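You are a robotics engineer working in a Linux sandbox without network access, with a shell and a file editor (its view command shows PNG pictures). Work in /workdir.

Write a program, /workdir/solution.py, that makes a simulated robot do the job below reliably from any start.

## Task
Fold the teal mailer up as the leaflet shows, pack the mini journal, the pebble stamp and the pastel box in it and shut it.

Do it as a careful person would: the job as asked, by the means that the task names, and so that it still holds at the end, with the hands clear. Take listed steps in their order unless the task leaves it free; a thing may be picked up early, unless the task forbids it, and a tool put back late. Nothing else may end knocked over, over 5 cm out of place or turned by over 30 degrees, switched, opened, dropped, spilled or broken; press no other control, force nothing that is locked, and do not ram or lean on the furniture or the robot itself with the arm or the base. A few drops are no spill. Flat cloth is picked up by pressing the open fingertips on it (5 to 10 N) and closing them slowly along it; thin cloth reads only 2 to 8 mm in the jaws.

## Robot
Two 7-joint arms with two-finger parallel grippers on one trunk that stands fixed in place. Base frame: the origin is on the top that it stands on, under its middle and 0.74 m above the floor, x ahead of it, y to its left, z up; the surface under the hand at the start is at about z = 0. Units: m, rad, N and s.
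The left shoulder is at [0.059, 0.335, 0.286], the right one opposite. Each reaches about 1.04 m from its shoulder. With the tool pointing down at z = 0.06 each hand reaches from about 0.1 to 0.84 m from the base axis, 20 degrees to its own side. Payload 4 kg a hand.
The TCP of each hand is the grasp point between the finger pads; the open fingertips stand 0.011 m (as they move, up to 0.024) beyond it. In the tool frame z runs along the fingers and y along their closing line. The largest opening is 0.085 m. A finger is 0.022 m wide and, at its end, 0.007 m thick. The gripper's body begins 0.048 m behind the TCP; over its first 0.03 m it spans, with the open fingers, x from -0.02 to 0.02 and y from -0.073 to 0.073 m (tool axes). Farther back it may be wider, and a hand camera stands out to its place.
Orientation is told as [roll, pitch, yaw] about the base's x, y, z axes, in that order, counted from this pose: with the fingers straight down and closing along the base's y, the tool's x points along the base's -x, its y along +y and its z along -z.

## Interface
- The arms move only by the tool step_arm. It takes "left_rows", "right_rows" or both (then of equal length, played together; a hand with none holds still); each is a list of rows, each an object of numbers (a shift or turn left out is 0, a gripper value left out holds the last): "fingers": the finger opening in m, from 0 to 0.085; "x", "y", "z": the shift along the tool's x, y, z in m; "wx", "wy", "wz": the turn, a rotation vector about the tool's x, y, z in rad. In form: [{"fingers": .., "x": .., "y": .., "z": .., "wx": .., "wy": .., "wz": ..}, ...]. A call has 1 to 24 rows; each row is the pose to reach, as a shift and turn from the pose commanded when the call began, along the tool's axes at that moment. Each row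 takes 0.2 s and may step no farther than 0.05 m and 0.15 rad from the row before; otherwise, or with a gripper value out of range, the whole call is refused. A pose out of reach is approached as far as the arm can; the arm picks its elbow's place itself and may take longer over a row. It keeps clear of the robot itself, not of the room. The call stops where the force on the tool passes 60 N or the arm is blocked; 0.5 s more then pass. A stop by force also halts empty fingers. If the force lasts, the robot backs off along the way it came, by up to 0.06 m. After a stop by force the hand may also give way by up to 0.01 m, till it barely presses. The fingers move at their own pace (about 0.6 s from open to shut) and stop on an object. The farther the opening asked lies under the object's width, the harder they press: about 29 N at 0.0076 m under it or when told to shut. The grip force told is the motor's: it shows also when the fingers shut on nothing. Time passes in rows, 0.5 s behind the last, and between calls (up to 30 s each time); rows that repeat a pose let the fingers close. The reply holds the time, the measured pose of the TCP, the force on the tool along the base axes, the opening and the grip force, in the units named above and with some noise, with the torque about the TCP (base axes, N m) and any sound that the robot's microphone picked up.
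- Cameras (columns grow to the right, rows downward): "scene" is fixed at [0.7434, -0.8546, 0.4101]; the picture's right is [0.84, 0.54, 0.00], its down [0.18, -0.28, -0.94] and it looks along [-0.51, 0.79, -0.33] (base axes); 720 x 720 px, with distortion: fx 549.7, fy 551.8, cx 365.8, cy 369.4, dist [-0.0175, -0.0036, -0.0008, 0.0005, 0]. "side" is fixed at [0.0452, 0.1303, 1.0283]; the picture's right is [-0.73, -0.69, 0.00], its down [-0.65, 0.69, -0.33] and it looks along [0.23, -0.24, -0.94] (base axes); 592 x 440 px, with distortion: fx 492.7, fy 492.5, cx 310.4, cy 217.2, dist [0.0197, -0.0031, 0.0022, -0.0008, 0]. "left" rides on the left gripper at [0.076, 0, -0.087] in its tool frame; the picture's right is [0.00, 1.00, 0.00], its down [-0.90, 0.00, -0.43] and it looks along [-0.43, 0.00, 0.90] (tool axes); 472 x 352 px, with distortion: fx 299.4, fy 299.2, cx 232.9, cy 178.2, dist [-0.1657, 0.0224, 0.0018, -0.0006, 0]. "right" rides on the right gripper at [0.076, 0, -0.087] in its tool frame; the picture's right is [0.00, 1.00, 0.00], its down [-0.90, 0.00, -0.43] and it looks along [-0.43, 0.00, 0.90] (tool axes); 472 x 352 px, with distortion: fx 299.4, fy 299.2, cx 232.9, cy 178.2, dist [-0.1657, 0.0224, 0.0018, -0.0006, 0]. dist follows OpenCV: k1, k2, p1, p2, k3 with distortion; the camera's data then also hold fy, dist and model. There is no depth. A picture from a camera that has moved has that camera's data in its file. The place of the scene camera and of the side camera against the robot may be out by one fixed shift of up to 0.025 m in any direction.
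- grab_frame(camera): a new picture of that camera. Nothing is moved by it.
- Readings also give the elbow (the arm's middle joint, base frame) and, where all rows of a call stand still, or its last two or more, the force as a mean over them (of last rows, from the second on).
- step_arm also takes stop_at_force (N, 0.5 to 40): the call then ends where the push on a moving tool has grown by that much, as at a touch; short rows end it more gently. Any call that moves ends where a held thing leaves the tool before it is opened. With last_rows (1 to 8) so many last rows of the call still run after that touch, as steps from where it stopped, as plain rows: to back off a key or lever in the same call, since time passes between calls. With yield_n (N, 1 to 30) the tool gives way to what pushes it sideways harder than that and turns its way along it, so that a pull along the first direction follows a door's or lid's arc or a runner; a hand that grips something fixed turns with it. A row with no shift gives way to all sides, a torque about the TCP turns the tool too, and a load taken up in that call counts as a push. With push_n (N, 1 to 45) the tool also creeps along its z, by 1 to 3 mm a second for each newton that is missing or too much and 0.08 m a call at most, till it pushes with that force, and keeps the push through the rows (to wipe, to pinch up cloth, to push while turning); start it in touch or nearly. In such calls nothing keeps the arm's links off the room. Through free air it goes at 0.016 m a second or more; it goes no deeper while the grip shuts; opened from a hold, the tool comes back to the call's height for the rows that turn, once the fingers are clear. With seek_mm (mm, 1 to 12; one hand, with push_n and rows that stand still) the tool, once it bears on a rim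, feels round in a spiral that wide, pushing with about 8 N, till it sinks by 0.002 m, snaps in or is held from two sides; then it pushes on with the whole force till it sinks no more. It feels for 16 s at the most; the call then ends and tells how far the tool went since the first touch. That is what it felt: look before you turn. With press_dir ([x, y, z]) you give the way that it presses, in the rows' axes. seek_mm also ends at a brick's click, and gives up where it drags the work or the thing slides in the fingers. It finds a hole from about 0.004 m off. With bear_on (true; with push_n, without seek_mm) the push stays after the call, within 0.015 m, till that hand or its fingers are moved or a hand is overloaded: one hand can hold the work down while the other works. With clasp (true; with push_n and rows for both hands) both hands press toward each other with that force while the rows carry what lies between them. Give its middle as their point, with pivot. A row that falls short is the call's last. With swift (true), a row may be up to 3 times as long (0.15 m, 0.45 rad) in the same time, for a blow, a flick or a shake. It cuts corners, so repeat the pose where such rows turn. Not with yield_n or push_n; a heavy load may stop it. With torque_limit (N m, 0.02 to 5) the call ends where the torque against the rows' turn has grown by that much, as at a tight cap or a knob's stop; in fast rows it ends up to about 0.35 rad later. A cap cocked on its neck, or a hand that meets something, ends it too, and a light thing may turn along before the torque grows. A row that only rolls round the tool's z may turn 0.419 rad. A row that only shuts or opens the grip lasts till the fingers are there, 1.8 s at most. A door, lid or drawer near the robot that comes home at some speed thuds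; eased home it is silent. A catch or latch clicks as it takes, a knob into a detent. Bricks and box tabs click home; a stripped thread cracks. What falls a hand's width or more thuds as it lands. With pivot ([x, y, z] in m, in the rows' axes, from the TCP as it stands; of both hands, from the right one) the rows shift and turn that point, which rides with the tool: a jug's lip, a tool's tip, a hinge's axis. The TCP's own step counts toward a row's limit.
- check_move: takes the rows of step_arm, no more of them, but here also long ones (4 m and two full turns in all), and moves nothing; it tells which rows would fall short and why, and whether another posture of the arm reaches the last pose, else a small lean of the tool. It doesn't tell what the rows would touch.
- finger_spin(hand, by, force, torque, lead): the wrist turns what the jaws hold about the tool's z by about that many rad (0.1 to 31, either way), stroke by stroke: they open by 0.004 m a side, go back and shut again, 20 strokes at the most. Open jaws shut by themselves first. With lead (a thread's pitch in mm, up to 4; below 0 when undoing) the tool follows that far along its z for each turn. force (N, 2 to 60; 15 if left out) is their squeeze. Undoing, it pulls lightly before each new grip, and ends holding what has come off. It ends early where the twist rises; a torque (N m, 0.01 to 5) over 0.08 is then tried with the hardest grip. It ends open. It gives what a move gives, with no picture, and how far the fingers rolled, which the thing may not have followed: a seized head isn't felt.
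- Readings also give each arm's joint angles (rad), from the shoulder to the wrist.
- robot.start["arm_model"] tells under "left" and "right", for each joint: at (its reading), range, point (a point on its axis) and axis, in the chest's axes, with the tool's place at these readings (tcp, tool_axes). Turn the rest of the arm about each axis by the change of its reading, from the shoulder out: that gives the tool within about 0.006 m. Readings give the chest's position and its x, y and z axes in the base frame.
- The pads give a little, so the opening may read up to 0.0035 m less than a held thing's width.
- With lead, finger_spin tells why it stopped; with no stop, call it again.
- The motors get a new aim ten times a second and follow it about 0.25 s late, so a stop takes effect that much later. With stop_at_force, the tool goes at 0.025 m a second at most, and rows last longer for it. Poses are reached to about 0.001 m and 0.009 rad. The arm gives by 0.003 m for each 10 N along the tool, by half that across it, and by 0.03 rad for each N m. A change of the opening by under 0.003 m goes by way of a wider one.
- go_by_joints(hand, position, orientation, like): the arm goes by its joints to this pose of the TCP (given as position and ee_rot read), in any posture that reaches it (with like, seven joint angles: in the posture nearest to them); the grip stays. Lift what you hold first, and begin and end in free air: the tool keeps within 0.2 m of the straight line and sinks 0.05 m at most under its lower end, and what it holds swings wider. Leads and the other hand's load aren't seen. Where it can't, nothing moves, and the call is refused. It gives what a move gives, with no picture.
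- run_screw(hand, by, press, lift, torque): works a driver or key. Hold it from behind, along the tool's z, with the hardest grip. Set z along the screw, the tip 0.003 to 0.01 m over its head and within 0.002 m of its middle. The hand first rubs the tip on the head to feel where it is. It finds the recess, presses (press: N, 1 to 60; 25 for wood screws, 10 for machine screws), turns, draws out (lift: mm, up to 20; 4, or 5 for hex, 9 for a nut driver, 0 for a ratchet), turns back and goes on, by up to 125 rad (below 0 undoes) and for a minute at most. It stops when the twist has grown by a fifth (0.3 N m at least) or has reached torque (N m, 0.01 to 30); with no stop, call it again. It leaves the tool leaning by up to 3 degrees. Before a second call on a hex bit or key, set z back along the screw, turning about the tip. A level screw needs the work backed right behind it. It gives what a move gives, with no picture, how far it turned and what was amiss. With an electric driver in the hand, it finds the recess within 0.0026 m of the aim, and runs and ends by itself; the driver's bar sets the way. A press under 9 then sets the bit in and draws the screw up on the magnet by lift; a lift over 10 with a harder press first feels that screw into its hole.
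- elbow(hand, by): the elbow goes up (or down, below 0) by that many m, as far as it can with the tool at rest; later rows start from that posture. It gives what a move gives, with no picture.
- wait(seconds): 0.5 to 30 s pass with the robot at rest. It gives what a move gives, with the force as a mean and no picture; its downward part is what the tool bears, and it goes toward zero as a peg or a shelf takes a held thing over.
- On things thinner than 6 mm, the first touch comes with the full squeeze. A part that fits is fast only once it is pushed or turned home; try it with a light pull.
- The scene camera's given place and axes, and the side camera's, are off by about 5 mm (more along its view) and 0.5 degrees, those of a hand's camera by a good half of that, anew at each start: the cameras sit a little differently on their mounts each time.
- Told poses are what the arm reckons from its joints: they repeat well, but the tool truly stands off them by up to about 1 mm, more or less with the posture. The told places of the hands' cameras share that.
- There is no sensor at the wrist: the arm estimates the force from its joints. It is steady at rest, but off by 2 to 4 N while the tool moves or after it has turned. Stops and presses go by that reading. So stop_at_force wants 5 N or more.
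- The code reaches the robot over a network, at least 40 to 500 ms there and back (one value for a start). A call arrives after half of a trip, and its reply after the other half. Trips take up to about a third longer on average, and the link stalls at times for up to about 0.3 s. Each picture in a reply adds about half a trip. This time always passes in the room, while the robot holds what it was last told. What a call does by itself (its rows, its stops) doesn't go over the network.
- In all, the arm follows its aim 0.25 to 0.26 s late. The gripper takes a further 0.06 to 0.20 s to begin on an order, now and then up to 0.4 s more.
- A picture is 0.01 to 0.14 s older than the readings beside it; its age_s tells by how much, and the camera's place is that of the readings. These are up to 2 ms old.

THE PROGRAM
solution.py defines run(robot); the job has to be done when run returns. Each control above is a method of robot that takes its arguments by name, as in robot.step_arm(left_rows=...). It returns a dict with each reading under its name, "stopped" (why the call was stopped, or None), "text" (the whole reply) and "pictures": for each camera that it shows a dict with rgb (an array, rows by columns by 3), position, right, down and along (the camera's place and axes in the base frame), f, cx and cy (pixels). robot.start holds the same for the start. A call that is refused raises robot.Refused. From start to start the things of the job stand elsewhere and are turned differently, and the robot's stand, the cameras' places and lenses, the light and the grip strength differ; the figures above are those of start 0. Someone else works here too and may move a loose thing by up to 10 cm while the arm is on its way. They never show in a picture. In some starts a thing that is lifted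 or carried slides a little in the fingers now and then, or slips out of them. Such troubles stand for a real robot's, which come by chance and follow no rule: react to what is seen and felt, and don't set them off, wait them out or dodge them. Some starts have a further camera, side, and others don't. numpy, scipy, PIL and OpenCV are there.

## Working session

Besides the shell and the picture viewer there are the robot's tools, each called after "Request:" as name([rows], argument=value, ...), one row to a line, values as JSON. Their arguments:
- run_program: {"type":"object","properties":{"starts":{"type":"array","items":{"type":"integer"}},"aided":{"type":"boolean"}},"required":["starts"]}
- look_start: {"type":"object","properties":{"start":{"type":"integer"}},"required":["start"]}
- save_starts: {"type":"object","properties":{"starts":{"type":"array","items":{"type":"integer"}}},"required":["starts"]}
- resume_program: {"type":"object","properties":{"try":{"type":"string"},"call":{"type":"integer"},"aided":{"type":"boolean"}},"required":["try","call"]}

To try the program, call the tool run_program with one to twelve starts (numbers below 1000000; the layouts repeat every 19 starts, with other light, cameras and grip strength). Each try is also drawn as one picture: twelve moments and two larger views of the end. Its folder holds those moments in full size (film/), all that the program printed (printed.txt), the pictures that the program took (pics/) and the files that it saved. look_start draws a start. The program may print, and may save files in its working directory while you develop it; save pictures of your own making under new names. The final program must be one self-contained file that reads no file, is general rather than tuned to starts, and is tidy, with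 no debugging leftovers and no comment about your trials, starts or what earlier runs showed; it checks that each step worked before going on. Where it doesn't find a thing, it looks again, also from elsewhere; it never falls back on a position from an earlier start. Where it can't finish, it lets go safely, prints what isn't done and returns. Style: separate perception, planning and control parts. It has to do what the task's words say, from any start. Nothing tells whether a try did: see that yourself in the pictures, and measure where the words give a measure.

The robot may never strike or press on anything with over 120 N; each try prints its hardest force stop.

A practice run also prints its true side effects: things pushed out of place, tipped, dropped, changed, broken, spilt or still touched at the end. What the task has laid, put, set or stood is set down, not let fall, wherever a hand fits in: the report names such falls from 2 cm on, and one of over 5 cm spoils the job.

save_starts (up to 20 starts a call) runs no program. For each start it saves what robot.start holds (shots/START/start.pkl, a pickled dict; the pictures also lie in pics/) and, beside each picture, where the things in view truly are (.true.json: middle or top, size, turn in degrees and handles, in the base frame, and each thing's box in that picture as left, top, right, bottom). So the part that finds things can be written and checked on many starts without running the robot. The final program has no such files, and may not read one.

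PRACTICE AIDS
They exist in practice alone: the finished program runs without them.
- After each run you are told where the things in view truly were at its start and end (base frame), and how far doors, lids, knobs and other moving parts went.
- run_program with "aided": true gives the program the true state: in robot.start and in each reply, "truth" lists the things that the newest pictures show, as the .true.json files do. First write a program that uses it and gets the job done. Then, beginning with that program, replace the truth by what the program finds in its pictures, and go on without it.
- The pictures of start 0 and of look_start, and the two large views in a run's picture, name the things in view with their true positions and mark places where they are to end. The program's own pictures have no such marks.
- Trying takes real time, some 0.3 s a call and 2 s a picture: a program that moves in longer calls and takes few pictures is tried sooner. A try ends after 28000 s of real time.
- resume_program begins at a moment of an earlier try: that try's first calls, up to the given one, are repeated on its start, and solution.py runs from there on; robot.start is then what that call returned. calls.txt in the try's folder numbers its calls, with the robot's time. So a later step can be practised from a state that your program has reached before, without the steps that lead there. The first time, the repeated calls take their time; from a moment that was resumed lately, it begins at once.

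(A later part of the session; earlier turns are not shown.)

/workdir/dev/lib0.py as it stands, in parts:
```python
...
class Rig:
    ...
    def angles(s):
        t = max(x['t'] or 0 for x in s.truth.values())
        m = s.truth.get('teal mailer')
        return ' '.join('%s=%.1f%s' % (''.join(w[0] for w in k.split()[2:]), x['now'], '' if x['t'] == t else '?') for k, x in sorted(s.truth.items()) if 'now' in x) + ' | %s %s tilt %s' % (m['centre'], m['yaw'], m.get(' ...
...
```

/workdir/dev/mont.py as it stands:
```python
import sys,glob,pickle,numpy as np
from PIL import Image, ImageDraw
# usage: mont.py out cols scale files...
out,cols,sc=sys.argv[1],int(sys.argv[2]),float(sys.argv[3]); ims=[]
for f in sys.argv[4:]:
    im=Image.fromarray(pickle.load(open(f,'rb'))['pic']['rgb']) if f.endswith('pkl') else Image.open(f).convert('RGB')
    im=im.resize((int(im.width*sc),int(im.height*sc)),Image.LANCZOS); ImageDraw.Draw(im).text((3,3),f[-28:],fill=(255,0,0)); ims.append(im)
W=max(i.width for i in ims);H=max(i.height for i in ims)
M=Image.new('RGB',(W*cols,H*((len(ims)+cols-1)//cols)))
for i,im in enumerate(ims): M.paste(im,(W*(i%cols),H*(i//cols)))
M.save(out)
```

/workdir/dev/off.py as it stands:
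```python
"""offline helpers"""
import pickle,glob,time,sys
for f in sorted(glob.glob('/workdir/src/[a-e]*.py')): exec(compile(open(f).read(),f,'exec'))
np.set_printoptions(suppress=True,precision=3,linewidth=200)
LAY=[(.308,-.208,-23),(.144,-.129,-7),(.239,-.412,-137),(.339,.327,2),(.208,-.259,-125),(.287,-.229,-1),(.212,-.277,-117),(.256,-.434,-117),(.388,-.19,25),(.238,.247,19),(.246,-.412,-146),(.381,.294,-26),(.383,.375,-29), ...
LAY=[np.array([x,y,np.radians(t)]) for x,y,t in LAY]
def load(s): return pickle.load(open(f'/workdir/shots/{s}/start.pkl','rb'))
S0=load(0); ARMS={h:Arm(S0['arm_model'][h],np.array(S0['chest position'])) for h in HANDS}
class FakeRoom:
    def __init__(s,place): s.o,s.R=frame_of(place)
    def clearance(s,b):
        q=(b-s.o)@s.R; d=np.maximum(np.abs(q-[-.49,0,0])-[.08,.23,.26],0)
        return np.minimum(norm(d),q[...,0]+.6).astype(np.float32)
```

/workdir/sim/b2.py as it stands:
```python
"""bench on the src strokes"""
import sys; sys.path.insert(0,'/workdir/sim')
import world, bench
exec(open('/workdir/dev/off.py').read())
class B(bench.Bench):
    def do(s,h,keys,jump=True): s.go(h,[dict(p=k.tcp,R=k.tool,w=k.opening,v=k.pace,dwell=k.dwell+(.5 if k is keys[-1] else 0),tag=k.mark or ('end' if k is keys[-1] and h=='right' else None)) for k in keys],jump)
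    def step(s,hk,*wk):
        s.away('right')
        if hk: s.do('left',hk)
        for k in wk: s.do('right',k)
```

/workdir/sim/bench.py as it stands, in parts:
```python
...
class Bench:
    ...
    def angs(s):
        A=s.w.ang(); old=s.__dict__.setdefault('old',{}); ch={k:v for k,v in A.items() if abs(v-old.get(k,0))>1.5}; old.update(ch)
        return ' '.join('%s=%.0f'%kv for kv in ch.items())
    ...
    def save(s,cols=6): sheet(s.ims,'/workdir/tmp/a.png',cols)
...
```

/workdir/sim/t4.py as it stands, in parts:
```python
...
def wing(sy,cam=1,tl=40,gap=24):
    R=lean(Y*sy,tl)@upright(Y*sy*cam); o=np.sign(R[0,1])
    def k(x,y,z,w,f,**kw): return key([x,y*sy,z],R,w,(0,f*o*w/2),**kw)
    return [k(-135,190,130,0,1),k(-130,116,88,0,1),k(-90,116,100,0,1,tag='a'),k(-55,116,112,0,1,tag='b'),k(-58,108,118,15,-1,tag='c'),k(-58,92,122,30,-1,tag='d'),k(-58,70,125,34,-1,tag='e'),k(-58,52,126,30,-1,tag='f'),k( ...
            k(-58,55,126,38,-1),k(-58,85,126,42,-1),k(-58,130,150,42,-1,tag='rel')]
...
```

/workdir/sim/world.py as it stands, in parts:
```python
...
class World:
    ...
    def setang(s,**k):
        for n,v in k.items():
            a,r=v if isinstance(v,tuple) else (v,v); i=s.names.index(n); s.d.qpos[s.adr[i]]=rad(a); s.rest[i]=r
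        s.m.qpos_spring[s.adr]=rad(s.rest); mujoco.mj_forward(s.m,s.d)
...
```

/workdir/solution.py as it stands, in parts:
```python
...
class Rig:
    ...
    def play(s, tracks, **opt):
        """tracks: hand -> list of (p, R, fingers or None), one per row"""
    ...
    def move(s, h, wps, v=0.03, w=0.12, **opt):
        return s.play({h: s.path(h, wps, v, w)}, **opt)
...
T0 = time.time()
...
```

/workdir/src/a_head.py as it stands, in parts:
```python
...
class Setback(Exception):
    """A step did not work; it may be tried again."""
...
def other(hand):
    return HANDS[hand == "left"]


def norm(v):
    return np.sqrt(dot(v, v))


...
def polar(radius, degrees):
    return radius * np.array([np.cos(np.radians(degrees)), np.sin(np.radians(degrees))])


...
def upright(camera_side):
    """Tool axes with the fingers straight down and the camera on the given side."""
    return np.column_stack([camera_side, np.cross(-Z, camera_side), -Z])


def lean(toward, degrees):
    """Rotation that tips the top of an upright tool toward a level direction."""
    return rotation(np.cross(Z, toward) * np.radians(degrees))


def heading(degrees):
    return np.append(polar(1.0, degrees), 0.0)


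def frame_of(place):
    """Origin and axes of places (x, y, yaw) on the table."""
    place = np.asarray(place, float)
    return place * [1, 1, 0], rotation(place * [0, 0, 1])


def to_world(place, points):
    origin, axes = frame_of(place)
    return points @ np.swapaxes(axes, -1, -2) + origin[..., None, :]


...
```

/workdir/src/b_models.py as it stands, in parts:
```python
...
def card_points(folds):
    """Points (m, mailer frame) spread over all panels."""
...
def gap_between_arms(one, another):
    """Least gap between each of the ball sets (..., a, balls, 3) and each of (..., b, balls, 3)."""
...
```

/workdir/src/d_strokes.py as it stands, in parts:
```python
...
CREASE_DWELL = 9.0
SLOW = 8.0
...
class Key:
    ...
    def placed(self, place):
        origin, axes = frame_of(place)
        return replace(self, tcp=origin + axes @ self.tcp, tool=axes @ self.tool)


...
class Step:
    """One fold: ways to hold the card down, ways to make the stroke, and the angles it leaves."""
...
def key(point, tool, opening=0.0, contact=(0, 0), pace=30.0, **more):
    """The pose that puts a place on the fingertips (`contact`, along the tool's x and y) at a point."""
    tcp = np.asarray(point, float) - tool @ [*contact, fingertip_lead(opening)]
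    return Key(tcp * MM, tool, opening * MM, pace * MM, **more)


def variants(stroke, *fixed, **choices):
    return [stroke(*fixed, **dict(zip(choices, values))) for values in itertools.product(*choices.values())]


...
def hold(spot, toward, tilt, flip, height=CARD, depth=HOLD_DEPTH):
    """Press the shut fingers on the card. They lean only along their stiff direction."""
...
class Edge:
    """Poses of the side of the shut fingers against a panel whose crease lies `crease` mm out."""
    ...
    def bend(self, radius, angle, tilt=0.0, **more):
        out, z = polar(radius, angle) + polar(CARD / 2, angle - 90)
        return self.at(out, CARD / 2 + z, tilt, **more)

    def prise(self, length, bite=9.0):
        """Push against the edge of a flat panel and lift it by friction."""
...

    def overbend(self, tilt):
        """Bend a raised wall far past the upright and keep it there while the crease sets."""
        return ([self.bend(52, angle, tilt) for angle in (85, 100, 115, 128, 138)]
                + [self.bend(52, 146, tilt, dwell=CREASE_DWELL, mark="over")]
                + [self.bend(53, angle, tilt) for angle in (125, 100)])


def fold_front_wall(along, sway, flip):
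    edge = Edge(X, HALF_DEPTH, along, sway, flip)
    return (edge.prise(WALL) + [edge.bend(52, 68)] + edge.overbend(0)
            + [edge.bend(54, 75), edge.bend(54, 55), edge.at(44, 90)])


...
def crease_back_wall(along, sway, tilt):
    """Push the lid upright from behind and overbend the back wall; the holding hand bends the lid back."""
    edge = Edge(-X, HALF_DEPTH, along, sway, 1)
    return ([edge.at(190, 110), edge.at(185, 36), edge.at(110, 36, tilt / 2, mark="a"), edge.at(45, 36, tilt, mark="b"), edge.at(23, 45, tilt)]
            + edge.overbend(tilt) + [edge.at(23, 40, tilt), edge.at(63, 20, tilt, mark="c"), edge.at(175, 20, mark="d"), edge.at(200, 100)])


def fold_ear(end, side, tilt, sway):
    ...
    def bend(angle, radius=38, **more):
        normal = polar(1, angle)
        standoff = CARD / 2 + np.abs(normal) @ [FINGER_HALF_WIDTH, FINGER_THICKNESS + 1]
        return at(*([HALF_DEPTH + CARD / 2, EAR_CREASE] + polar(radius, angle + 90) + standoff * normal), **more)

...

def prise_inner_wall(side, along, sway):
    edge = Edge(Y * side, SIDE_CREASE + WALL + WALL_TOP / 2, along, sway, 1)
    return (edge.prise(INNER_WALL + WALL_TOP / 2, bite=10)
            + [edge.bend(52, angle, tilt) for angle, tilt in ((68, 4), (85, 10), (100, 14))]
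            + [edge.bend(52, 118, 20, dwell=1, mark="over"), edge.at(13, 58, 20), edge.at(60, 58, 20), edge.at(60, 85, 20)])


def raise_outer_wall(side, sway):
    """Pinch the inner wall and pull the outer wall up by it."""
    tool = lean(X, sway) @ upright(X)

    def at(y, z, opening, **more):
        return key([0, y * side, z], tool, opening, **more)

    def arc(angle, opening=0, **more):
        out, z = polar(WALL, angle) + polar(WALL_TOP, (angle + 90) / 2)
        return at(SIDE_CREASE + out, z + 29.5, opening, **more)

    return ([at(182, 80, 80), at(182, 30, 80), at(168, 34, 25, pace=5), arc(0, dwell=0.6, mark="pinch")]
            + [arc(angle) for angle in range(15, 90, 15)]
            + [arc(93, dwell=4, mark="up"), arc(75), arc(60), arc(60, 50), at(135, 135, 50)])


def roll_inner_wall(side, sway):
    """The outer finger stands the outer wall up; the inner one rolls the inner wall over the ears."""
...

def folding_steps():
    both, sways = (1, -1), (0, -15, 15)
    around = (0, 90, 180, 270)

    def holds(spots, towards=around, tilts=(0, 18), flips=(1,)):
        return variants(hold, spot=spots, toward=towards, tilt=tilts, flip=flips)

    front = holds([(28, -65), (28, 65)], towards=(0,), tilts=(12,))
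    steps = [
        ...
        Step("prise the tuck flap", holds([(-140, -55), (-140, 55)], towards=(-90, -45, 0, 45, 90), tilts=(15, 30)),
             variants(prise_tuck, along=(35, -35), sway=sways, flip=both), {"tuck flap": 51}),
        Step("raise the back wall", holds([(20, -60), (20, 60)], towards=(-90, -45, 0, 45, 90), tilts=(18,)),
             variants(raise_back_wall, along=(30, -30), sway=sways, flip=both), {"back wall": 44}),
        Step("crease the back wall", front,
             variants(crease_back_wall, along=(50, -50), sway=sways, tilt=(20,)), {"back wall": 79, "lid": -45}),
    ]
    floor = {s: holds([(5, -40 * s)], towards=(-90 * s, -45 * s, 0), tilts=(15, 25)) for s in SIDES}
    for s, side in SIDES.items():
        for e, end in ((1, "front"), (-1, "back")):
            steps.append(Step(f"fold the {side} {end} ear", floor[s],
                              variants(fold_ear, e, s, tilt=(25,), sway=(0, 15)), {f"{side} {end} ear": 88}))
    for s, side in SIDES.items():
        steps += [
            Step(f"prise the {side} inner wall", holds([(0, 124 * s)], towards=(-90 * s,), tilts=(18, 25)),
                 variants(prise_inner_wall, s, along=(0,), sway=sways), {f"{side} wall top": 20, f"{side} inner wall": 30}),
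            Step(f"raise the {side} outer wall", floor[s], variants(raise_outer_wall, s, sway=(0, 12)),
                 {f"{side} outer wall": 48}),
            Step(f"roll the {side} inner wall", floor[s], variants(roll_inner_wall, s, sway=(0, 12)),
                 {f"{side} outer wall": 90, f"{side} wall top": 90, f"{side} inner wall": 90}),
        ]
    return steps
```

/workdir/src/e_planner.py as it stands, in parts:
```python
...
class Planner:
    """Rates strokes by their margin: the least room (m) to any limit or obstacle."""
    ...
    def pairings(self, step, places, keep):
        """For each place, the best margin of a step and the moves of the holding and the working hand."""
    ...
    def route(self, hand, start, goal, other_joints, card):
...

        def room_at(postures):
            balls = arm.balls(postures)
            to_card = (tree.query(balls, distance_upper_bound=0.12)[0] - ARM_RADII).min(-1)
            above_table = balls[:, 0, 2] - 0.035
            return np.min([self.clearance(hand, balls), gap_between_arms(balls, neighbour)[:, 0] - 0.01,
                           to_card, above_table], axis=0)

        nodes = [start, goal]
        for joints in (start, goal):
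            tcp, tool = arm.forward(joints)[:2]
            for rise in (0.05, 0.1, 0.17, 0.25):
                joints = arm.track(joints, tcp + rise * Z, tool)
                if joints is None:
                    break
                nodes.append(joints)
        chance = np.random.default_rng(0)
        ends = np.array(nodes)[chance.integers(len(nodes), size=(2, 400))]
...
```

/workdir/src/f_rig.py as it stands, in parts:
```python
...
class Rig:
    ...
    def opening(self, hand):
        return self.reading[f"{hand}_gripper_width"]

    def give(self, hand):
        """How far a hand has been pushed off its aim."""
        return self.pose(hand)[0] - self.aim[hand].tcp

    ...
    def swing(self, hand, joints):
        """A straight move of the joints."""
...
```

View /workdir/tmp/a.png

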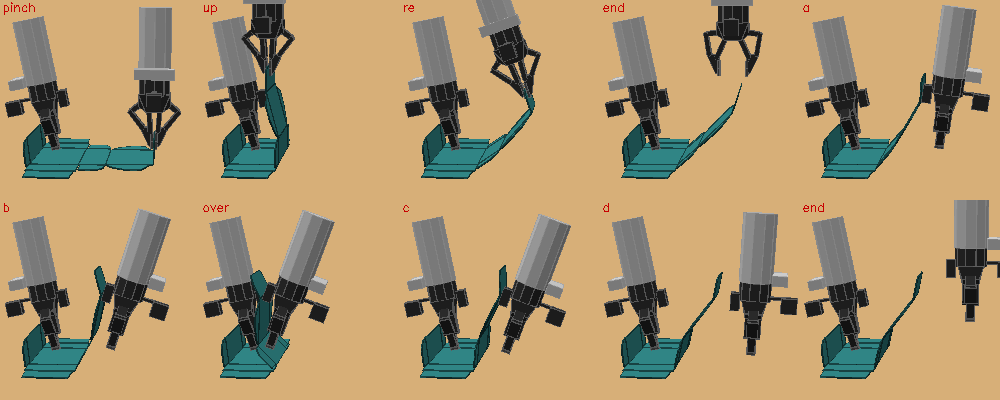

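```bash
cd /workdir && sed -i 's/edge.at(185, 36), edge.at(110, 36, tilt \/ 2, mark="a"), edge.at(45, 36, tilt, mark="b")/edge.at(185, 14), edge.at(110, 14, tilt \/ 2, mark="a"), edge.at(45, 28, tilt, mark="b")/' src/d_strokes.py
cat > src/g_hands.py <<'E'
# ======================================================================
# Control: moving the two hands past each other
# ======================================================================

class Hands:
    """Brings the hands to the beginnings of their strokes without touching anything."""

    def __init__(self, rig, planner, mailer):
        self.rig, self.planner, self.mailer = rig, planner, mailer
        self.holding = None

    def let_go(self):
        if self.holding:
            move, self.holding = self.holding, None
            self.rig.play(move.hand, [replace(move.keys[1], pace=SLOW * MM), move.keys[0]])

    def parking_postures(self, hand):
        """Postures in which an arm is drawn in and high above the table."""
        arm = self.rig.arms[hand]
        outward = np.sign(arm.shoulder[1])
        ways = np.array([heading(outward * angle) for angle in (0, 35, 70, -30, 105, -60)])
        joints, balls, room = arm.postures(arm.shoulder * [1, 1, 0] + 0.27 * ways + 0.33 * Z,
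                                           np.array([upright(way) for way in ways]), np.zeros(1))
        return joints[np.minimum(room, self.planner.clearance(hand, balls)) > 0.01]

    def bring(self, goals):
        """Move hands to postures, one after the other, parking one where it is in the way."""
        legs = list(goals.items())
        orders = [legs, legs[::-1]][:len(legs)]
        for postures in itertools.zip_longest(*(self.parking_postures(other(hand)) for hand in goals)):
            for hand, joints in zip(goals, postures):
                if joints is not None:
                    orders.append([(other(hand), joints)] + sorted(legs, key=lambda leg: leg[0] != hand))
        card = self.mailer.points()
        for order in orders:
            at, moves = {hand: self.rig.joints(hand) for hand in HANDS}, []
            for hand, goal in order:
                route = self.planner.route(hand, at[hand], goal, at[other(hand)], card)
                if route is None:
                    break
                at[hand] = goal
                moves += [(hand, joints) for joints in route]
            else:
                for hand, joints in moves:
                    if self.holding and self.holding.hand == hand:
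                        self.let_go()
                        return self.bring(goals)
                    self.rig.swing(hand, joints)
                return
        raise Setback("no free way for the hands")

E
python3 - <<'E'
p='/workdir/src/e_planner.py'; s=open(p).read()
s=s.replace('''        nodes = [start, goal]
        for joints in (start''','''        if norm(goal - start) < 0.05:
            return []
        if gap_between_arms(arm.balls(goal)[None], neighbour)[0, 0] < 0:
            return None
        nodes = [start, goal]
        for joints in (start''')
open(p,'w').write(s)
E
cat > dev/dbg.py <<'E'

# ---- dev only
import builtins, os, time, pickle, traceback
_log = open('log.txt', 'w'); T0 = time.time()
def print(*a, **k): builtins.print(*a, file=_log, flush=True)
np.set_printoptions(suppress=True, precision=3, linewidth=200)
def start_no():
    m = re.search(r'start(\d+)', os.getcwd()); return int(m.group(1)) if m else -1
def short(n): return {'lid':'lid','tuck flap':'tuck','front wall':'front','back wall':'back'}.get(n) or ''.join(w[0] for w in n.split())
def extra(text): return [l[:170] for l in text.split('\n') if not l.startswith(('left_', 'right_', 'chest', 'time')) and 'allow' not in l and 'stops so far' not in l and l.strip()]
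class Truth:
    def __init__(s, rig):
        s.rig = rig; s.folds = {}; s.place = None; s.things = {}; s.old = {}; s.n = 0; s.oldp = np.zeros(3); s.tilt = 0; s.take(rig.robot.start)
    def take(s, r):
        t = r.get('truth')
        if not t: return
        T = {x['name']: x for x in (t['things'] if isinstance(t, dict) else t)}; s.things.update(T)
        for k, x in T.items():
            if 'now' in x and k.startswith('teal mailer '): s.folds[k[12:]] = x['now']
        if 'teal mailer' not in T: return
        m = T['teal mailer']; s.tilt = m.get('tilt'); A = []; Bp = []
        for k, q in {'front wall': .0565, 'back wall': -.0565, 'right outer wall': .0982j, 'left outer wall': -.0982j}.items():
            x = T.get('teal mailer ' + k)
            if x: A.append(q); Bp.append(complex(*x['pivot'][:2]))
        if m['size'][2] < .005: A.append(0); Bp.append(complex(*m['centre'][:2]))
        if len(A) < 2: return
        A = np.array(A); Bp = np.array(Bp); th = np.angle(((Bp - Bp.mean()) * (A - A.mean()).conj()).sum()); c = Bp.mean() - A.mean() * np.exp(1j * th)
        s.place = np.array([c.real, c.imag, th])
    def look(s, cams=('side', 'scene'), tag=''):
        for c in cams:
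            if c not in s.rig.robot.start['pictures'] and s.rig.robot.start['pictures']: continue
            r = s.rig.robot.grab_frame(camera=c); s.take(r); p = r['pictures'][c]
            d = np.append(s.place[:2], .06) - p['position']; z = d @ p['along']; u = (p['cx'] + p['f'] * (d @ p['right']) / z, p['cy'] + p['f'] * (d @ p['down']) / z); w = int(p['f'] * .46 / z)
            im = cv2.resize(cv2.getRectSubPix(np.ascontiguousarray(p['rgb']), (w, w), tuple(map(float, u))), (360, 360), interpolation=cv2.INTER_CUBIC)
            cv2.imwrite('%s%03d_%s.jpg' % (c[:2], s.n, tag), im[:, :, ::-1])
        s.n += 1
    def points(s): return to_world(s.place, card_points(s.folds))
    def news(s):
        ch = {k: v for k, v in s.folds.items() if abs(v - s.old.get(k, 0)) > 1.4}; s.old.update(ch); out = ' '.join('%s=%.0f' % (short(k), v) for k, v in ch.items())
        if np.abs((s.place - s.oldp) * [1, 1, .1]).max() > .0015: s.oldp = s.place; out += ' BOX %.0f %.0f %.1f' % (*s.place[:2] * 1000, np.degrees(s.place[2]))
        return out + (' tilt%s' % s.tilt if s.tilt else '')
class Counter:
    def __init__(s, robot): s.r = robot; s.n = 0; s.start = robot.start; s.Refused = robot.Refused
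    def __getattr__(s, k):
        def f(**a):
            out = getattr(s.r, k)(**a); s.n += 1; return out
        return f
def status(rig, T, hand, tag):
    R = frame_of(T.place)[1]
    print(' %-5s' % tag, 'n%d t%.0f' % (rig.robot.n, rig.reading['time']), 'give', (R.T @ rig.give(hand) * 1000).round().astype(int), 'w%.0f' % (rig.opening(hand) * 1000), T.news(), *extra(rig.heard.replace('time:', '\ntime:'))); rig.heard = ''
def marked(rig, T, hand, keys):
    part = []
    for k in keys:
        part.append(k)
        if k.mark or k is keys[-1]:
            rig.play(hand, part); part = []; T.look(tag=k.mark or 'end'); status(rig, T, hand, k.mark or 'end')
class FakeRoom:
    def __init__(s, place): s.o, s.R = frame_of(place)
    def clearance(s, b):
        q = (b - s.o) @ s.R; d = np.maximum(np.abs(q - [-.49, 0, 0]) - [.08, .23, .26], 0)
        return np.minimum(norm(d), q[..., 0] + .6).astype(np.float32)
E
cat > dev/x0.py <<'E'
def setup(robot):
    rig = Rig(Counter(robot)); T = Truth(rig); T.look(tag='start'); P = Planner(rig.arms, FakeRoom(T.place)); H = Hands(rig, P, T)
    for h in HANDS: rig.play(h, [replace(rig.aim[h], opening=0, tcp=rig.aim[h].tcp - (.09 * rig.aim[h].tool[:, 2] if rig.aim[h].tcp[2] < .05 else 0))])
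    H.source = None
    return rig, T, P, H
def do_step(rig, T, P, H, step):
    t = time.time(); margin, hm, wm = P.pairings(step, T.place[None], 99)[0]
    print(step.name, 'margin %.0f' % (margin * 1000), wm and wm.hand)
    if margin < -.005: return
    H.let_go(); t0 = rig.reading['time']; n0 = rig.robot.n
    H.bring({hm.hand: hm.joints, wm.hand: wm.joints})
    print('  transit %.0fs %d calls, real %.0f, joint err' % (rig.reading['time'] - t0, rig.robot.n - n0, time.time() - t), np.abs(rig.joints(hm.hand) - hm.joints).max().round(2), np.abs(rig.joints(wm.hand) - wm.joints).max().round(2))
    T.look(('side',), 'pre')
    H.holding = replace(hm, keys=[k.placed(T.place) for k in hm.keys]); rig.play(hm.hand, H.holding.keys)
    marked(rig, T, wm.hand, [k.placed(T.place) for k in wm.keys] + [replace(wm.keys[-1], opening=0).placed(T.place)])
E
cat > dev/x1.py <<'E'
def run(robot):
    rig, T, P, H = setup(robot)
    try:
        S = folding_steps()
        for step in S[:6] + S[8:11]: do_step(rig, T, P, H, step)
    except Exception: print(traceback.format_exc()[-600:], extra(rig.reading['text']))
    H.let_go()
E
cat > dev/mk <<'E'
#!/bin/bash
cd /workdir; cat src/[a-g]_*.py dev/dbg.py "$@" > solution.py; python3 -c "import ast;ast.parse(open('solution.py').read())"
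E
chmod +x dev/mk; dev/mk dev/x0.py dev/x1.py; cat dev/lg; sed -n 1,12p runs/009*/calls.txt 2>/dev/null | cut -c1-200 | head -5
```

```text
#!/bin/bash
cd /workdir; date +%T; for d in $(ls -d runs/* | tail -${1:-1}); do echo "== $d"; cat $d/log.txt | tr -s ' '; done
1 5.5 s step_arm
2 6.7 s step_arm
3 8.2 s step_arm
4 9.4 s step_arm
5 11.6 s step_arm
```

Request:
run_program(starts=[17], aided=true)

```text
start 17: the program ran to its end; ended at 301 s after 167 calls; force stops 0; side effects: none; picture: runs/012_start17/film.png
truly, at the start (base frame, m): teal mailer middle [0.345, -0.194, 0.002], turned 85.0 degrees; mini journal middle [0.374, 0.113, 0.015], turned -161.0 degrees; teal mailer inside top [0.341, -0.193, 0.003], turned 85.0 degrees; pebble stamp middle [0.345, 0.215, 0.016], turned -170.0 degrees; pastel box middle [0.323, 0.311, 0.015], turned -162.0 degrees; teal mailer right front ear middle [0.441, -0.081, 0.002], turned to -0.0 degrees (shut 90.0, open 0.0); narrow walnut board middle [0.349, 0.206, 0.003], turned -165.0 degrees; teal mailer front wall middle [0.432, -0.201, 0.002], turned to 0.0 degrees (shut 90.0, open 0.0); teal mailer right outer wall middle [0.356, -0.064, 0.002], turned to -0.0 degrees (shut 90.0, open 0.0); teal mailer right wall top middle [0.359, -0.029, 0.002], turned to 0.0 degrees (shut 90.0, open 0.0); teal mailer right inner wall middle [0.361, 0.005, 0.002], turned to 0.0 degrees (shut 90.0, open 0.0); teal mailer right back ear middle [0.268, -0.067, 0.002], turned to 0.0 degrees (shut 90.0, open 0.0); teal mailer left front ear middle [0.422, -0.32, 0.002], turned to -0.0 degrees (shut 90.0, open 0.0); teal mailer back wall middle [0.257, -0.187, 0.002], turned to -0.0 degrees (shut 90.0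, open 0.0); teal mailer left outer wall middle [0.334, -0.323, 0.002], turned to -0.0 degrees (shut 90.0, open 0.0); teal mailer left wall top middle [0.331, -0.358, 0.002], turned to 0.0 degrees (shut 90.0, open 0.0)
truly, at the end (base frame, m): teal mailer middle [0.346, -0.2, 0.002], turned 90.0 degrees; mini journal middle [0.375, 0.103, 0.015], turned -161.0 degrees; teal mailer inside top [0.342, -0.2, 0.003], turned 90.0 degrees; pebble stamp middle [0.347, 0.202, 0.016], turned -170.0 degrees; pastel box middle [0.326, 0.298, 0.015], turned -162.0 degrees; teal mailer right front ear middle [0.381, -0.105, 0.034], turned to 88.7 degrees (shut 90.0, open 0.0); teal mailer right back ear middle [0.306, -0.104, 0.037], turned to 87.6 degrees (shut 90.0, open 0.0); teal mailer left front ear middle [0.405, -0.32, 0.031], turned to -0.3 degrees (shut 90.0, open 0.0); teal mailer front wall middle [0.406, -0.2, 0.033], turned to 83.7 degrees (shut 90.0, open 0.0); teal mailer right lid wing middle [0.24, -0.089, 0.106], turned to 0.9 degrees (shut 90.0, open 0.0); teal mailer right outer wall middle [0.346, -0.07, 0.002], turned to 0.0 degrees (shut 90.0, open 0.0); teal mailer left outer wall middle [0.345, -0.33, 0.002], turned to 0.1 degrees (shut 90.0, open 0.0); teal mailer right wall top middle [0.346, -0.035, 0.002], turned to 0.9 degrees (shut 90.0, open 0.0); teal mailer left back ear middle [0.281, -0.32, 0.031], turned to -0.8 degrees (shut 90.0, open 0.0); teal mailer back wall middle [0.281, -0.2, 0.032], turned to 75.5 degrees (shut 90.0, open 0.0); teal mailer left lid wing middle [0.239, -0.31, 0.106], turned to 0.2 degrees (shut 90.0, open 0.0)
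truly, parts that move: teal mailer right front ear turns from 90 (shut) to 0 (open) degrees: -0 at the start, -13.4 to 152.2 on the way, 88.7 at the end; teal mailer front wall turns from 90 (shut) to 0 (open) degrees: 0 at the start, 0 to 141.4 on the way, 83.7 at the end; teal mailer right outer wall turns from 90 (shut) to 0 (open) degrees: -0 at the start, -0 to 0.6 on the way, 0 at the end; teal mailer right wall top turns from 90 (shut) to 0 (open) degrees: 0 at the start, 0 to 0.9 on the way, 0.9 at the end; teal mailer right inner wall turns from 90 (shut) to 0 (open) degrees: 0 at the start, -0.1 to 0 on the way, -0.1 at the end; teal mailer right back ear turns from 90 (shut) to 0 (open) degrees: 0 at the start, -5.1 to 147.8 on the way, 87.6 at the end; teal mailer left front ear turns from 90 (shut) to 0 (open) degrees: -0 at the start, -13.4 to -0 on the way, -0.3 at the end; teal mailer back wall turns from 90 (shut) to 0 (open) degrees: -0 at the start, -0 to 137.4 on the way, 75.5 at the end
```

```bash
cd /workdir && dev/lg
```

```text
23:25:24
== runs/012_start17
fold the front wall margin 31 right
 transit 15s 2 calls, real 15, joint err 0.03 0.01
 in n11 t26 give [9 0 3] w0 BOX 345 -194 -4.6
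 lift n14 t29 give [6 0 4] w0 front=51
 over n18 t42 give [2 0 2] w0 rfe=-13 front=141 lfe=-13
 end n21 t45 give [0 0 0] w0 rfe=-0 front=84
prise the tuck flap margin 31 left
 transit 13s 3 calls, real 18, joint err 0.02 0.02
 in n30 t66 give [-9 0 3] w0 
 lift n33 t70 give [-9 0 3] w0 tuck=54
 end n36 t74 give [0 0 0] w0 
raise the back wall margin 31 left
 transit 8s 2 calls, real 11, joint err 0.01 0.0
 pinch n44 t93 give [0 0 0] w3 front=80 lfe=-0 tuck=90
 up n48 t103 give [-1 1 -4] w3 back=96 lid=4 tuck=-9 BOX 349 -194 -6.4
 re n51 t107 give [3 0 3] w3 back=39 tuck=72 BOX 346 -195 -5.0
 end n54 t112 give [0 0 0] w0 back=44 lid=1 tuck=24
crease the back wall margin 31 left
 transit 9s 3 calls, real 12, joint err 0.0 0.03
 a n63 t129 give [0 0 0] w0 back=58
 b n66 t132 give [0 0 0] w0 back=73 lid=2
 over n70 t144 give [-4 -1 5] w0 rbe=-5 back=137 lid=-50 tuck=16
 c n73 t147 give [ 0 1 -1] w0 rbe=-1 back=81 lid=-23
 d n76 t150 give [0 0 0] w0 back=76
 end n79 t153 give [1 0 0] w0 
fold the right front ear margin 31 left
 transit 10s 3 calls, real 11, joint err 0.02 0.02
 over n89 t180 give [0 1 0] w0 rfe=152
 end n92 t184 give [0 1 1] w0 rfe=90 front=77
fold the right back ear margin 31 left
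 transit 2s 1 calls, real 5, joint err 0.03 0.03
 over n100 t204 give [ 0 0 -1] w0 rbe=148 back=74 BOX 348 -194 -4.8
 end n103 t207 give [0 0 0] w0 rbe=88
prise the right inner wall margin 30 left
 transit 10s 2 calls, real 13, joint err 0.01 0.03
 in n111 t226 give [2 3 8] w0 rfe=84 front=87 rbe=85 back=76 BOX 342 -198 -0.6
 lift n114 t229 give [0 0 1] w0 
 over n117 t233 give [0 0 0] w0 
 end n120 t236 give [ 0 -1 1] w0 
raise the right outer wall margin 31 left
 transit 7s 2 calls, real 14, joint err 0.01 0.01
 pinch n128 t253 give [0 0 1] w0 front=84 BOX 345 -200 -0.3
 up n132 t260 give [-1 1 0] w0 
 end n135 t265 give [-1 0 1] w0 
roll the right inner wall margin 31 left
 transit 2s 1 calls, real 5, joint err 0.01 0.02
 a n142 t275 give [0 0 0] w34 
 b n145 t278 give [1 0 0] w41 
 c n148 t281 give [0 0 1] w51 
 g n151 t283 give [0 0 1] w44 rfe=88
 h n154 t286 give [0 0 1] w37 
 i n157 t289 give [0 0 1] w28 rfe=90
 j n160 t291 give [1 0 1] w20 rbe=88
 shut n163 t294 give [0 0 1] w3 
 end n166 t298 give [0 0 0] w0 
```

```bash
cd /workdir/runs/012_start17 && ls *.jpg | tr '\n' ' ' | cut -c1-900; python3 ../../dev/mont.py ../../tmp/a.png 3 1 sc016_a.jpg sc017_b.jpg sc018_over.jpg sc029_in.jpg si029_in.jpg sc030_lift.jpg
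```

```text
sc000_start.jpg sc002_in.jpg sc003_lift.jpg sc004_over.jpg sc005_end.jpg sc007_in.jpg sc008_lift.jpg sc009_end.jpg sc011_pinch.jpg sc012_up.jpg sc013_re.jpg sc014_end.jpg sc016_a.jpg sc017_b.jpg sc018_over.jpg sc019_c.jpg sc020_d.jpg sc021_end.jpg sc023_over.jpg sc024_end.jpg sc026_over.jpg sc027_end.jpg sc029_in.jpg sc030_lift.jpg sc031_over.jpg sc032_end.jpg sc034_pinch.jpg sc035_up.jpg sc036_end.jpg sc038_a.jpg sc039_b.jpg sc040_c.jpg sc041_g.jpg sc042_h.jpg sc043_i.jpg sc044_j.jpg sc045_shut.jpg sc046_end.jpg si000_start.jpg si001_pre.jpg si002_in.jpg si003_lift.jpg si004_over.jpg si005_end.jpg si006_pre.jpg si007_in.jpg si008_lift.jpg si009_end.jpg si010_pre.jpg si011_pinch.jpg si012_up.jpg si013_re.jpg si014_end.jpg si015_pre.jpg si016_a.jpg si017_b.jpg si018_over.jpg si019_c.jpg si020_d.jpg si021_end.jpg si022_pre.jpg si023_over.jpg si024_end.jpg si025_pre.jpg si026_over.jpg si027
```

View /workdir/tmp/a.png

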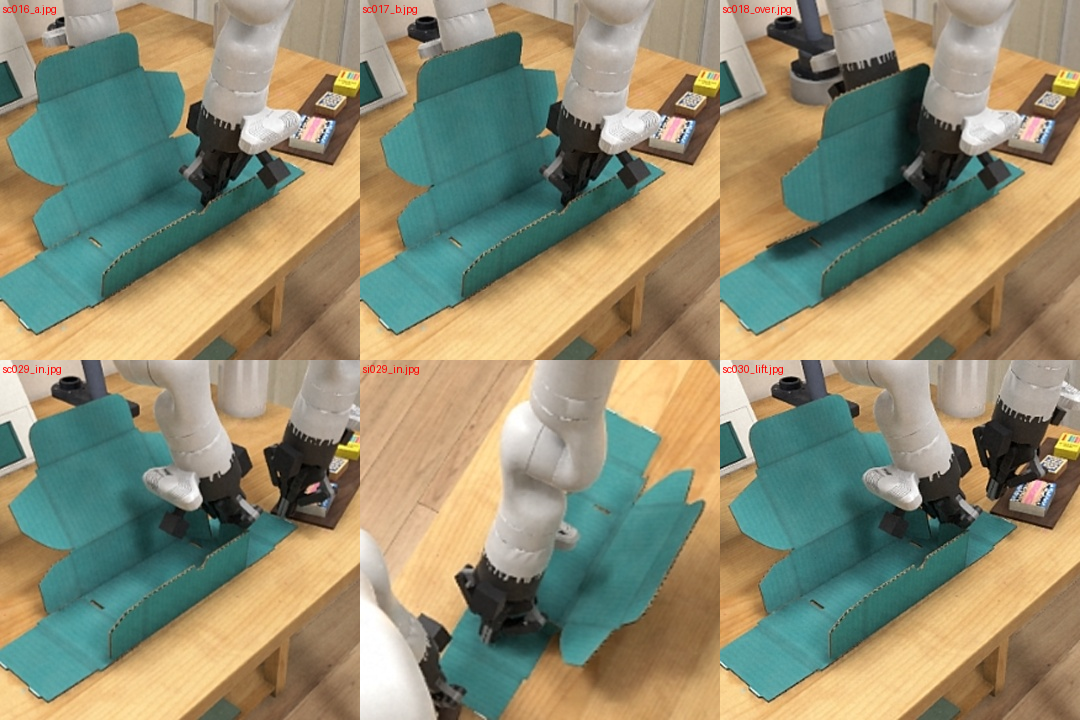

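```bash
cd /workdir && cat > tmp/s1.py <<'E'
exec(open('/workdir/sim/b2.py').read())
b=B(at=(0,.12,.09),span=.36,cam=(25,30)); b.w.setang(front=83,tuck=22,back=76,lid=-23)
b.step(hold((0,124),-90,25,1),prise_inner_wall(1,0,0))
b.step(hold((5,-40),-90,15,1),fold_ear(1,1,25,0),fold_ear(-1,1,25,0),raise_outer_wall(1,0),roll_inner_wall(1,0)); b.save(7); print(b.w.sounds)
E
python3 tmp/s1.py
```

```text
in     front=83 back=73 lid=-25 tuck=22 | F [-0. 15.  5.] | lapad-owR:16 lbpad-owR:16 iwR-rapad:6 iwR-rbpad:5
lift   topR=24 iwR=29 | F [0. 2. 2.] box [ 1. -1. -0.] 1 | lapad-owR:11 lbpad-owR:15
over   topR=61 iwR=58 | F [-0.  2.  1.] | lapad-owR:6 lbpad-owR:1 iwR-rapad:2
end    topR=27 iwR=25 | F [0. 0. 0.] | lapad-owR:15 lbpad-owR:16
over   front=78 feR=148 | F [-2.  1.  0.] | feR-rapad:2
end    front=83 feR=88 | F [0. 0. 0.] | 
over   lid=-23 beR=124 wingR=-30 | F [1. 4. 1.] box [  6. -22.  -0.] -1 | beR-rafol:2 beR-rapad:2
end    beR=71 | F [0. 0. 0.] | 
pinch  iwR=46 | F [ -0. -11.   3.] | iwR-rapad:30 iwR-rbpad:22
up     back=71 beR=82 owR=71 topR=23 iwR=-3 | F [-2.  3.  3.] | iwR-rapad:27 iwR-rbpad:30
end    back=74 beR=71 owR=35 topR=27 iwR=9 | F [0. 0. 0.] | 
a      owR=48 topR=38 iwR=17 | F [-0.  0.  1.] | iwR-rapad:3
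b      back=71 beR=79 owR=65 topR=49 iwR=24 | F [-1.  0.  3.] | iwR-rapad:3
c      beR=86 owR=81 topR=42 iwR=20 | F [0. 0. 1.] | iwR-rapad:2
g      topR=55 iwR=32 | F [-1.  1.  2.] | iwR-rapad:2
h      back=72 beR=83 owR=73 iwR=36 | F [-0.  1.  1.] | iwR-rafol:2
i      topR=49 iwR=55 | F [ 1. -4. 22.] | beR-owR:5 beR-iwR:30 owR-rbpad:2 iwR-rapad:22
j      topR=44 iwR=61 | F [-3. -5. 38.] | beR-owR:5 beR-iwR:40 owR-rbpad:8 rbpad-topR:2 iwR-rapad:40
shut   topR=51 iwR=53 | F [ 3.  7. 38.] box [  7. -20.  -0.] 0 | beR-owR:1 beR-iwR:20 owR-rbpad:11 rbpad-topR:2 iwR-rafol:37
end    beR=75 owR=54 topR=40 iwR=50 | F [-0.  1.  1.] | 
[]
```

View /workdir/tmp/a.png

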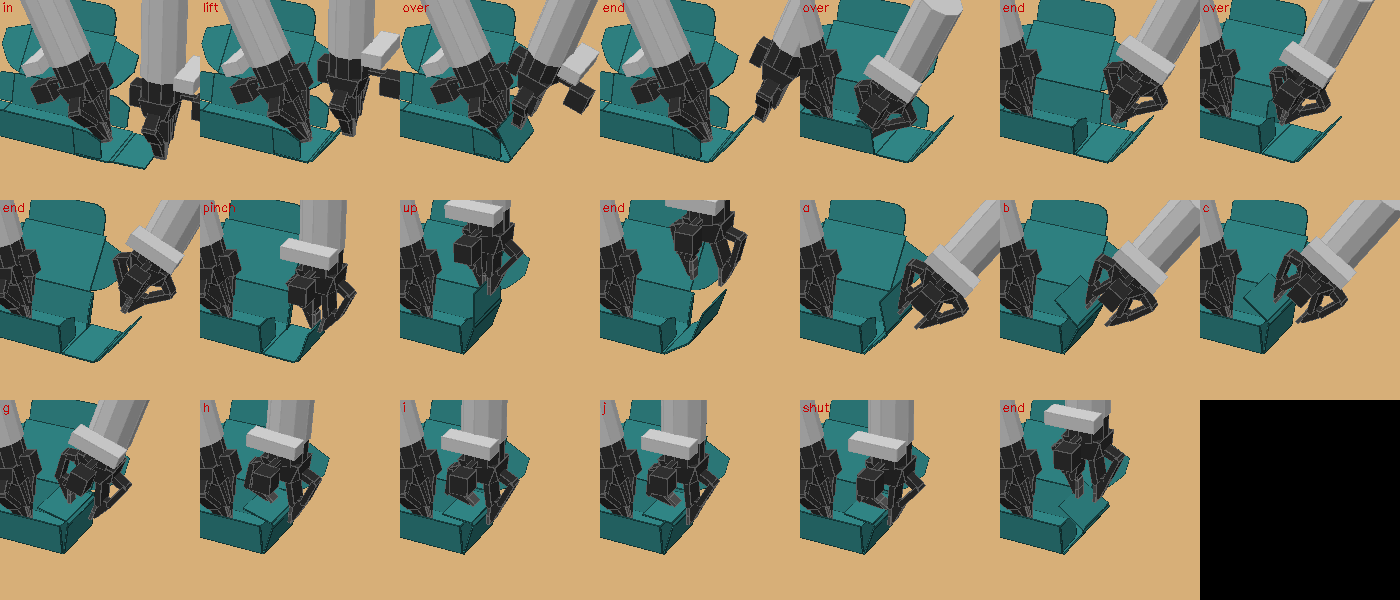

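```bash
cd /workdir && python3 - <<'E'
p='src/d_strokes.py'; s=open(p).read()
s=s.replace('def overbend(self, tilt):','def overbend(self, limit, tilt):').replace('self.bend(52, 146, tilt, dwell','self.bend(52, limit, tilt, dwell').replace('edge.overbend(0)','edge.overbend(148, 0)').replace('edge.overbend(tilt)','edge.overbend(156, tilt)')
a=s.index('def prise_inner_wall'); b=s.index('def raise_outer_wall')
s=s[:a]+'''def prise_inner_wall(side, along, sway):
    edge = Edge(Y * side, SIDE_CREASE + WALL + WALL_TOP / 2, -along * side, sway, 1)
    return (edge.prise(INNER_WALL + WALL_TOP / 2, bite=10) + [edge.bend(52, 68, 5), edge.bend(52, 88, 15)]
            + [edge.bend(52, 106, 25, dwell=4, mark="over"), edge.at(13, 58, 20), edge.at(60, 56, 10), edge.at(60, 85, 10)])


'''+s[b:]
s=s.replace('at(182, 80, 80), at(182, 30, 80), at(168, 34, 25, pace=5)','at(184, 80, 80), at(184, 26, 80), at(168, 34, 25, pace=5)')
s=s.replace('holds([(0, 124 * s)], towards=(-90 * s,), tilts=(18, 25))','holds([(10, 128 * s)], towards=(-90 * s,), tilts=(14,))')
a=s.index('def folding_steps')
s=s[:a]+'''def fold_wing(side, flip):
    """Push the wing forward until the lid stands, then slide the jaws over the lid and the wing."""
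    tool = lean(Y * side, 45) @ upright(Y * side * flip)

    def at(back, front, y, z, **more):
        return key([(back + front) / 2, y * side, z], tool, front - back, **more)

    return [at(-135, -135, 195, 125), at(-130, -130, 120, 88), at(-90, -90, 120, 104, mark="a"), at(-50, -50, 120, 116, mark="b"),
            at(-30, -30, 114, 120, mark="c"), at(-85, -20, 106, 122, mark="d"), at(-80, -20, 88, 124, mark="e"), at(-66, -22, 70, 124, mark="f"),
            at(-60, -28, 58, 124, mark="g"), at(-59, -38, 56, 124, dwell=CREASE_DWELL, mark="over"), at(-66, -22, 66, 124),
            at(-78, -20, 90, 126), at(-78, -20, 140, 160)]


def on_tuck(lid, tuck, along, off=0.0):
    """X and Z of a point `along` the tuck flap and `off` its outside, at the given lid and flap angles."""
    hinge = np.array([-HALF_DEPTH - CARD / 2, WALL + CARD / 2])
    return hinge + polar(LID, 90 - lid) + polar(along, 90 - lid - tuck) + polar(off, 180 - lid - tuck)


def fold_tuck(along, sway, flip):
    """Pinch the tuck flap and fold it forward, which also leans the lid back out of the way."""
    def at(x, z, tilt, opening, **more):
        return key([x, along, z], lean(X, tilt) @ lean(Y, sway) @ upright(Y * flip), opening, **more)

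    return ([at(-68, 250, 0, 80), at(-68, 205, 0, 80), at(*on_tuck(0, 0, 30), 0, 0, pace=5, dwell=0.6, mark="pinch")]
            + [at(*on_tuck(-50 * t, 90 * t, 30), 40 * t, 0) for t in (0.33, 0.66, 1)]
            + [at(*on_tuck(-35, 45, 30), 10, 0, mark="bent"), at(*on_tuck(-35, 45, 30), 10, 50), at(*on_tuck(-35, 45, 80), 10, 50)])


def shut_lid(along, sway, flip):
    """One finger curls the tuck flap in behind the front wall; the other presses the lid home."""
    def at(x, z, tilt, opening, finger, **more):
        tool = lean(X, tilt) @ lean(Y, sway) @ upright(Y * flip)
        return key([x, along, z], tool, opening, (0, finger * np.sign(tool[0, 1]) * opening / 2), **more)

    curl = ((-15, 42, 0, 0), (0, 45, 0, 0), (20, 52, 0, 10), (40, 66, 0, 30), (52, 85, 5, 50), (57, 100, 12, 60), (61, 109, 18, 60),
            (66, 109, 20, 58), (71, 107, 20, 58))
    return ([at(-160, 240, 0, 0, 0), at(-155, 185, 0, 0, 0)]
            + [at(*on_tuck(lid, tuck, 36, CARD / 2), tilt, opening, 1, mark=f"L{lid}" if lid > 30 else None) for lid, tuck, tilt, opening in curl]
            + [at(-3, 76, 10, 70, -1, mark="down"), at(10, 69, 0, 70, -1), at(25, 61, 0, 60, -1, dwell=CREASE_DWELL, mark="press"),
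               at(25, 130, 0, 60, -1)])


'''+s[a:]
s=s.replace('''    return steps
''','''    for s, side in SIDES.items():
        steps.append(Step(f"fold the {side} lid wing", holds([(22, -20 * s)], towards=(0,), tilts=(14,)),
                          variants(fold_wing, s, flip=(1,)), {f"{side} lid wing": 92, "lid": -5}))
    steps.append(Step("fold the tuck flap", holds([(0, 35)], towards=(90,), tilts=(20,)) + holds([(0, -35)], towards=(-90,), tilts=(20,)),
                      variants(fold_tuck, along=(40, -40), sway=sways, flip=both), {"tuck flap": 40, "lid": -35}))
    return steps


def shutting_step():
    holds = [hold((15, 108 * s), 90 * s, 25, 1, WALL - 1, 14) for s in SIDES]
    return Step("shut the lid", holds, variants(shut_lid, along=(0,), sway=(0, -15, 15), flip=(1, -1)), {"lid": 90, "tuck flap": 90})
''')
open(p,'w').write(s)
E
cat >> sim/b2.py <<'E'
def erect(b,lid=-30,**k):
    b.w.setang(front=(88,84),back=(88,81),lid=lid,**{p+n:(90,r) for n in'RL' for p,r in(('fe',87),('be',87),('ow',48),('top',42),('iw',42))},**k); b.w.d.eq_active[:]=1; b.angs()
E
cat > tmp/s2.py <<'E'
exec(open('/workdir/sim/b2.py').read())
b=B(at=(-.04,0.05,.13),span=.28,cam=(-25,55)); erect(b,tuck=18)
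b.step(hold((22,-20),0,14,1),fold_wing(1,1)); b.save(5); b.film=False
b.step(hold((22,20),0,14,1),fold_wing(-1,1))
E
python3 tmp/s2.py
```

```text
a      lid=-24 wingR=13 | F [1. 1. 0.] | feR-topR:8 feL-topL:8 beR-topR:9 beL-topL:9
b      lid=-13 wingR=37 | F [ 0.  0. -0.] | feR-topR:8 feL-topL:8 rafol-wingR:1 beR-topR:9 beL-topL:9
c      lid=-3 wingR=49 | F [-1.  1. -2.] | feR-topR:8 feL-topL:8 rapad-wingR:2 beR-topR:9 beL-topL:9
d      lid=-2 wingR=66 | F [-1.  2.  0.] | feR-topR:8 feL-topL:8 rapad-wingR:3 beR-topR:9 beL-topL:9
e      lid=0 wingR=87 | F [-2.  2. -2.] | feR-topR:8 feL-topL:8 rapad-wingR:3 beR-topR:8 beL-topL:8
f      lid=-2 wingR=107 | F [-1.  4. -1.] | feR-topR:8 feL-topL:8 rapad-wingR:5 beR-topR:8 beL-topL:8
g      lid=1 wingR=130 | F [-2.  7. -2.] | feR-topR:8 feL-topL:8 lid-rbpad:4 rapad-wingR:5 beR-topR:8 beL-topL:8
over   back=90 lid=-1 wingR=155 | F [-1.  1. -0.] | feR-topR:8 feL-topL:8 lid-rbpad:5 rapad-wingR:4 beR-topR:8 beL-topL:8
end    lid=-9 wingR=92 | F [-0.  0.  0.] | feR-topR:8 feL-topL:8 beR-topR:8 beL-topL:8
a       | F [1. 0. 0.] box [-3. -1. -0.] 0 | feR-topR:8 feL-topL:8 beR-topR:8 beL-topL:8
b      lid=3 wingL=19 | F [ 0. -1. -0.] | feR-topR:8 feL-topL:8 rbfol-wingL:1 beR-topR:8 beL-topL:8
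c      lid=10 wingL=30 | F [ 0. -1.  0.] | feR-topR:8 feL-topL:8 rbfol-wingL:2 beR-topR:8 beL-topL:8
d      lid=21 wingL=24 | F [-2. -1.  0.] | feR-topR:8 feL-topL:8 rbfol-wingL:2 beR-topR:8 beL-topL:8
e      lid=27 tuck=4 wingL=27 | F [-5. -5.  0.] box [-3.  1. -0.] 1 | feR-topR:8 feL-topL:8 lBODY-tuck:2 rbfol-wingL:6 beR-topR:8 beL-topL:8
f      wingL=41 | F [ -6. -11.   1.] | feR-topR:8 feL-topL:8 lBODY-lid:2 topL-wingL:9 rbfol-wingL:13 beR-topR:8 beL-topL:8
g      tuck=6 wingL=39 | F [ 0. -9.  4.] box [-3.  2. -0.] 1 | feR-topR:8 feL-topL:8 topL-wingL:6 rbfol-wingL:9 beR-topR:8 beL-topL:8
over   tuck=2 wingL=37 | F [-2. -6.  4.] box [-6. 10. -0.] 0 | feR-topR:8 feL-topL:8 lid-rbfol:2 lBODY-tuck:3 topL-wingL:8 rbfol-wingL:4 beR-topR:9 beL-topL:9
end    lid=10 tuck=15 wingL=16 | F [ 0. -0.  0.] | feR-topR:8 feL-topL:8 beR-topR:9 beL-topL:9
```

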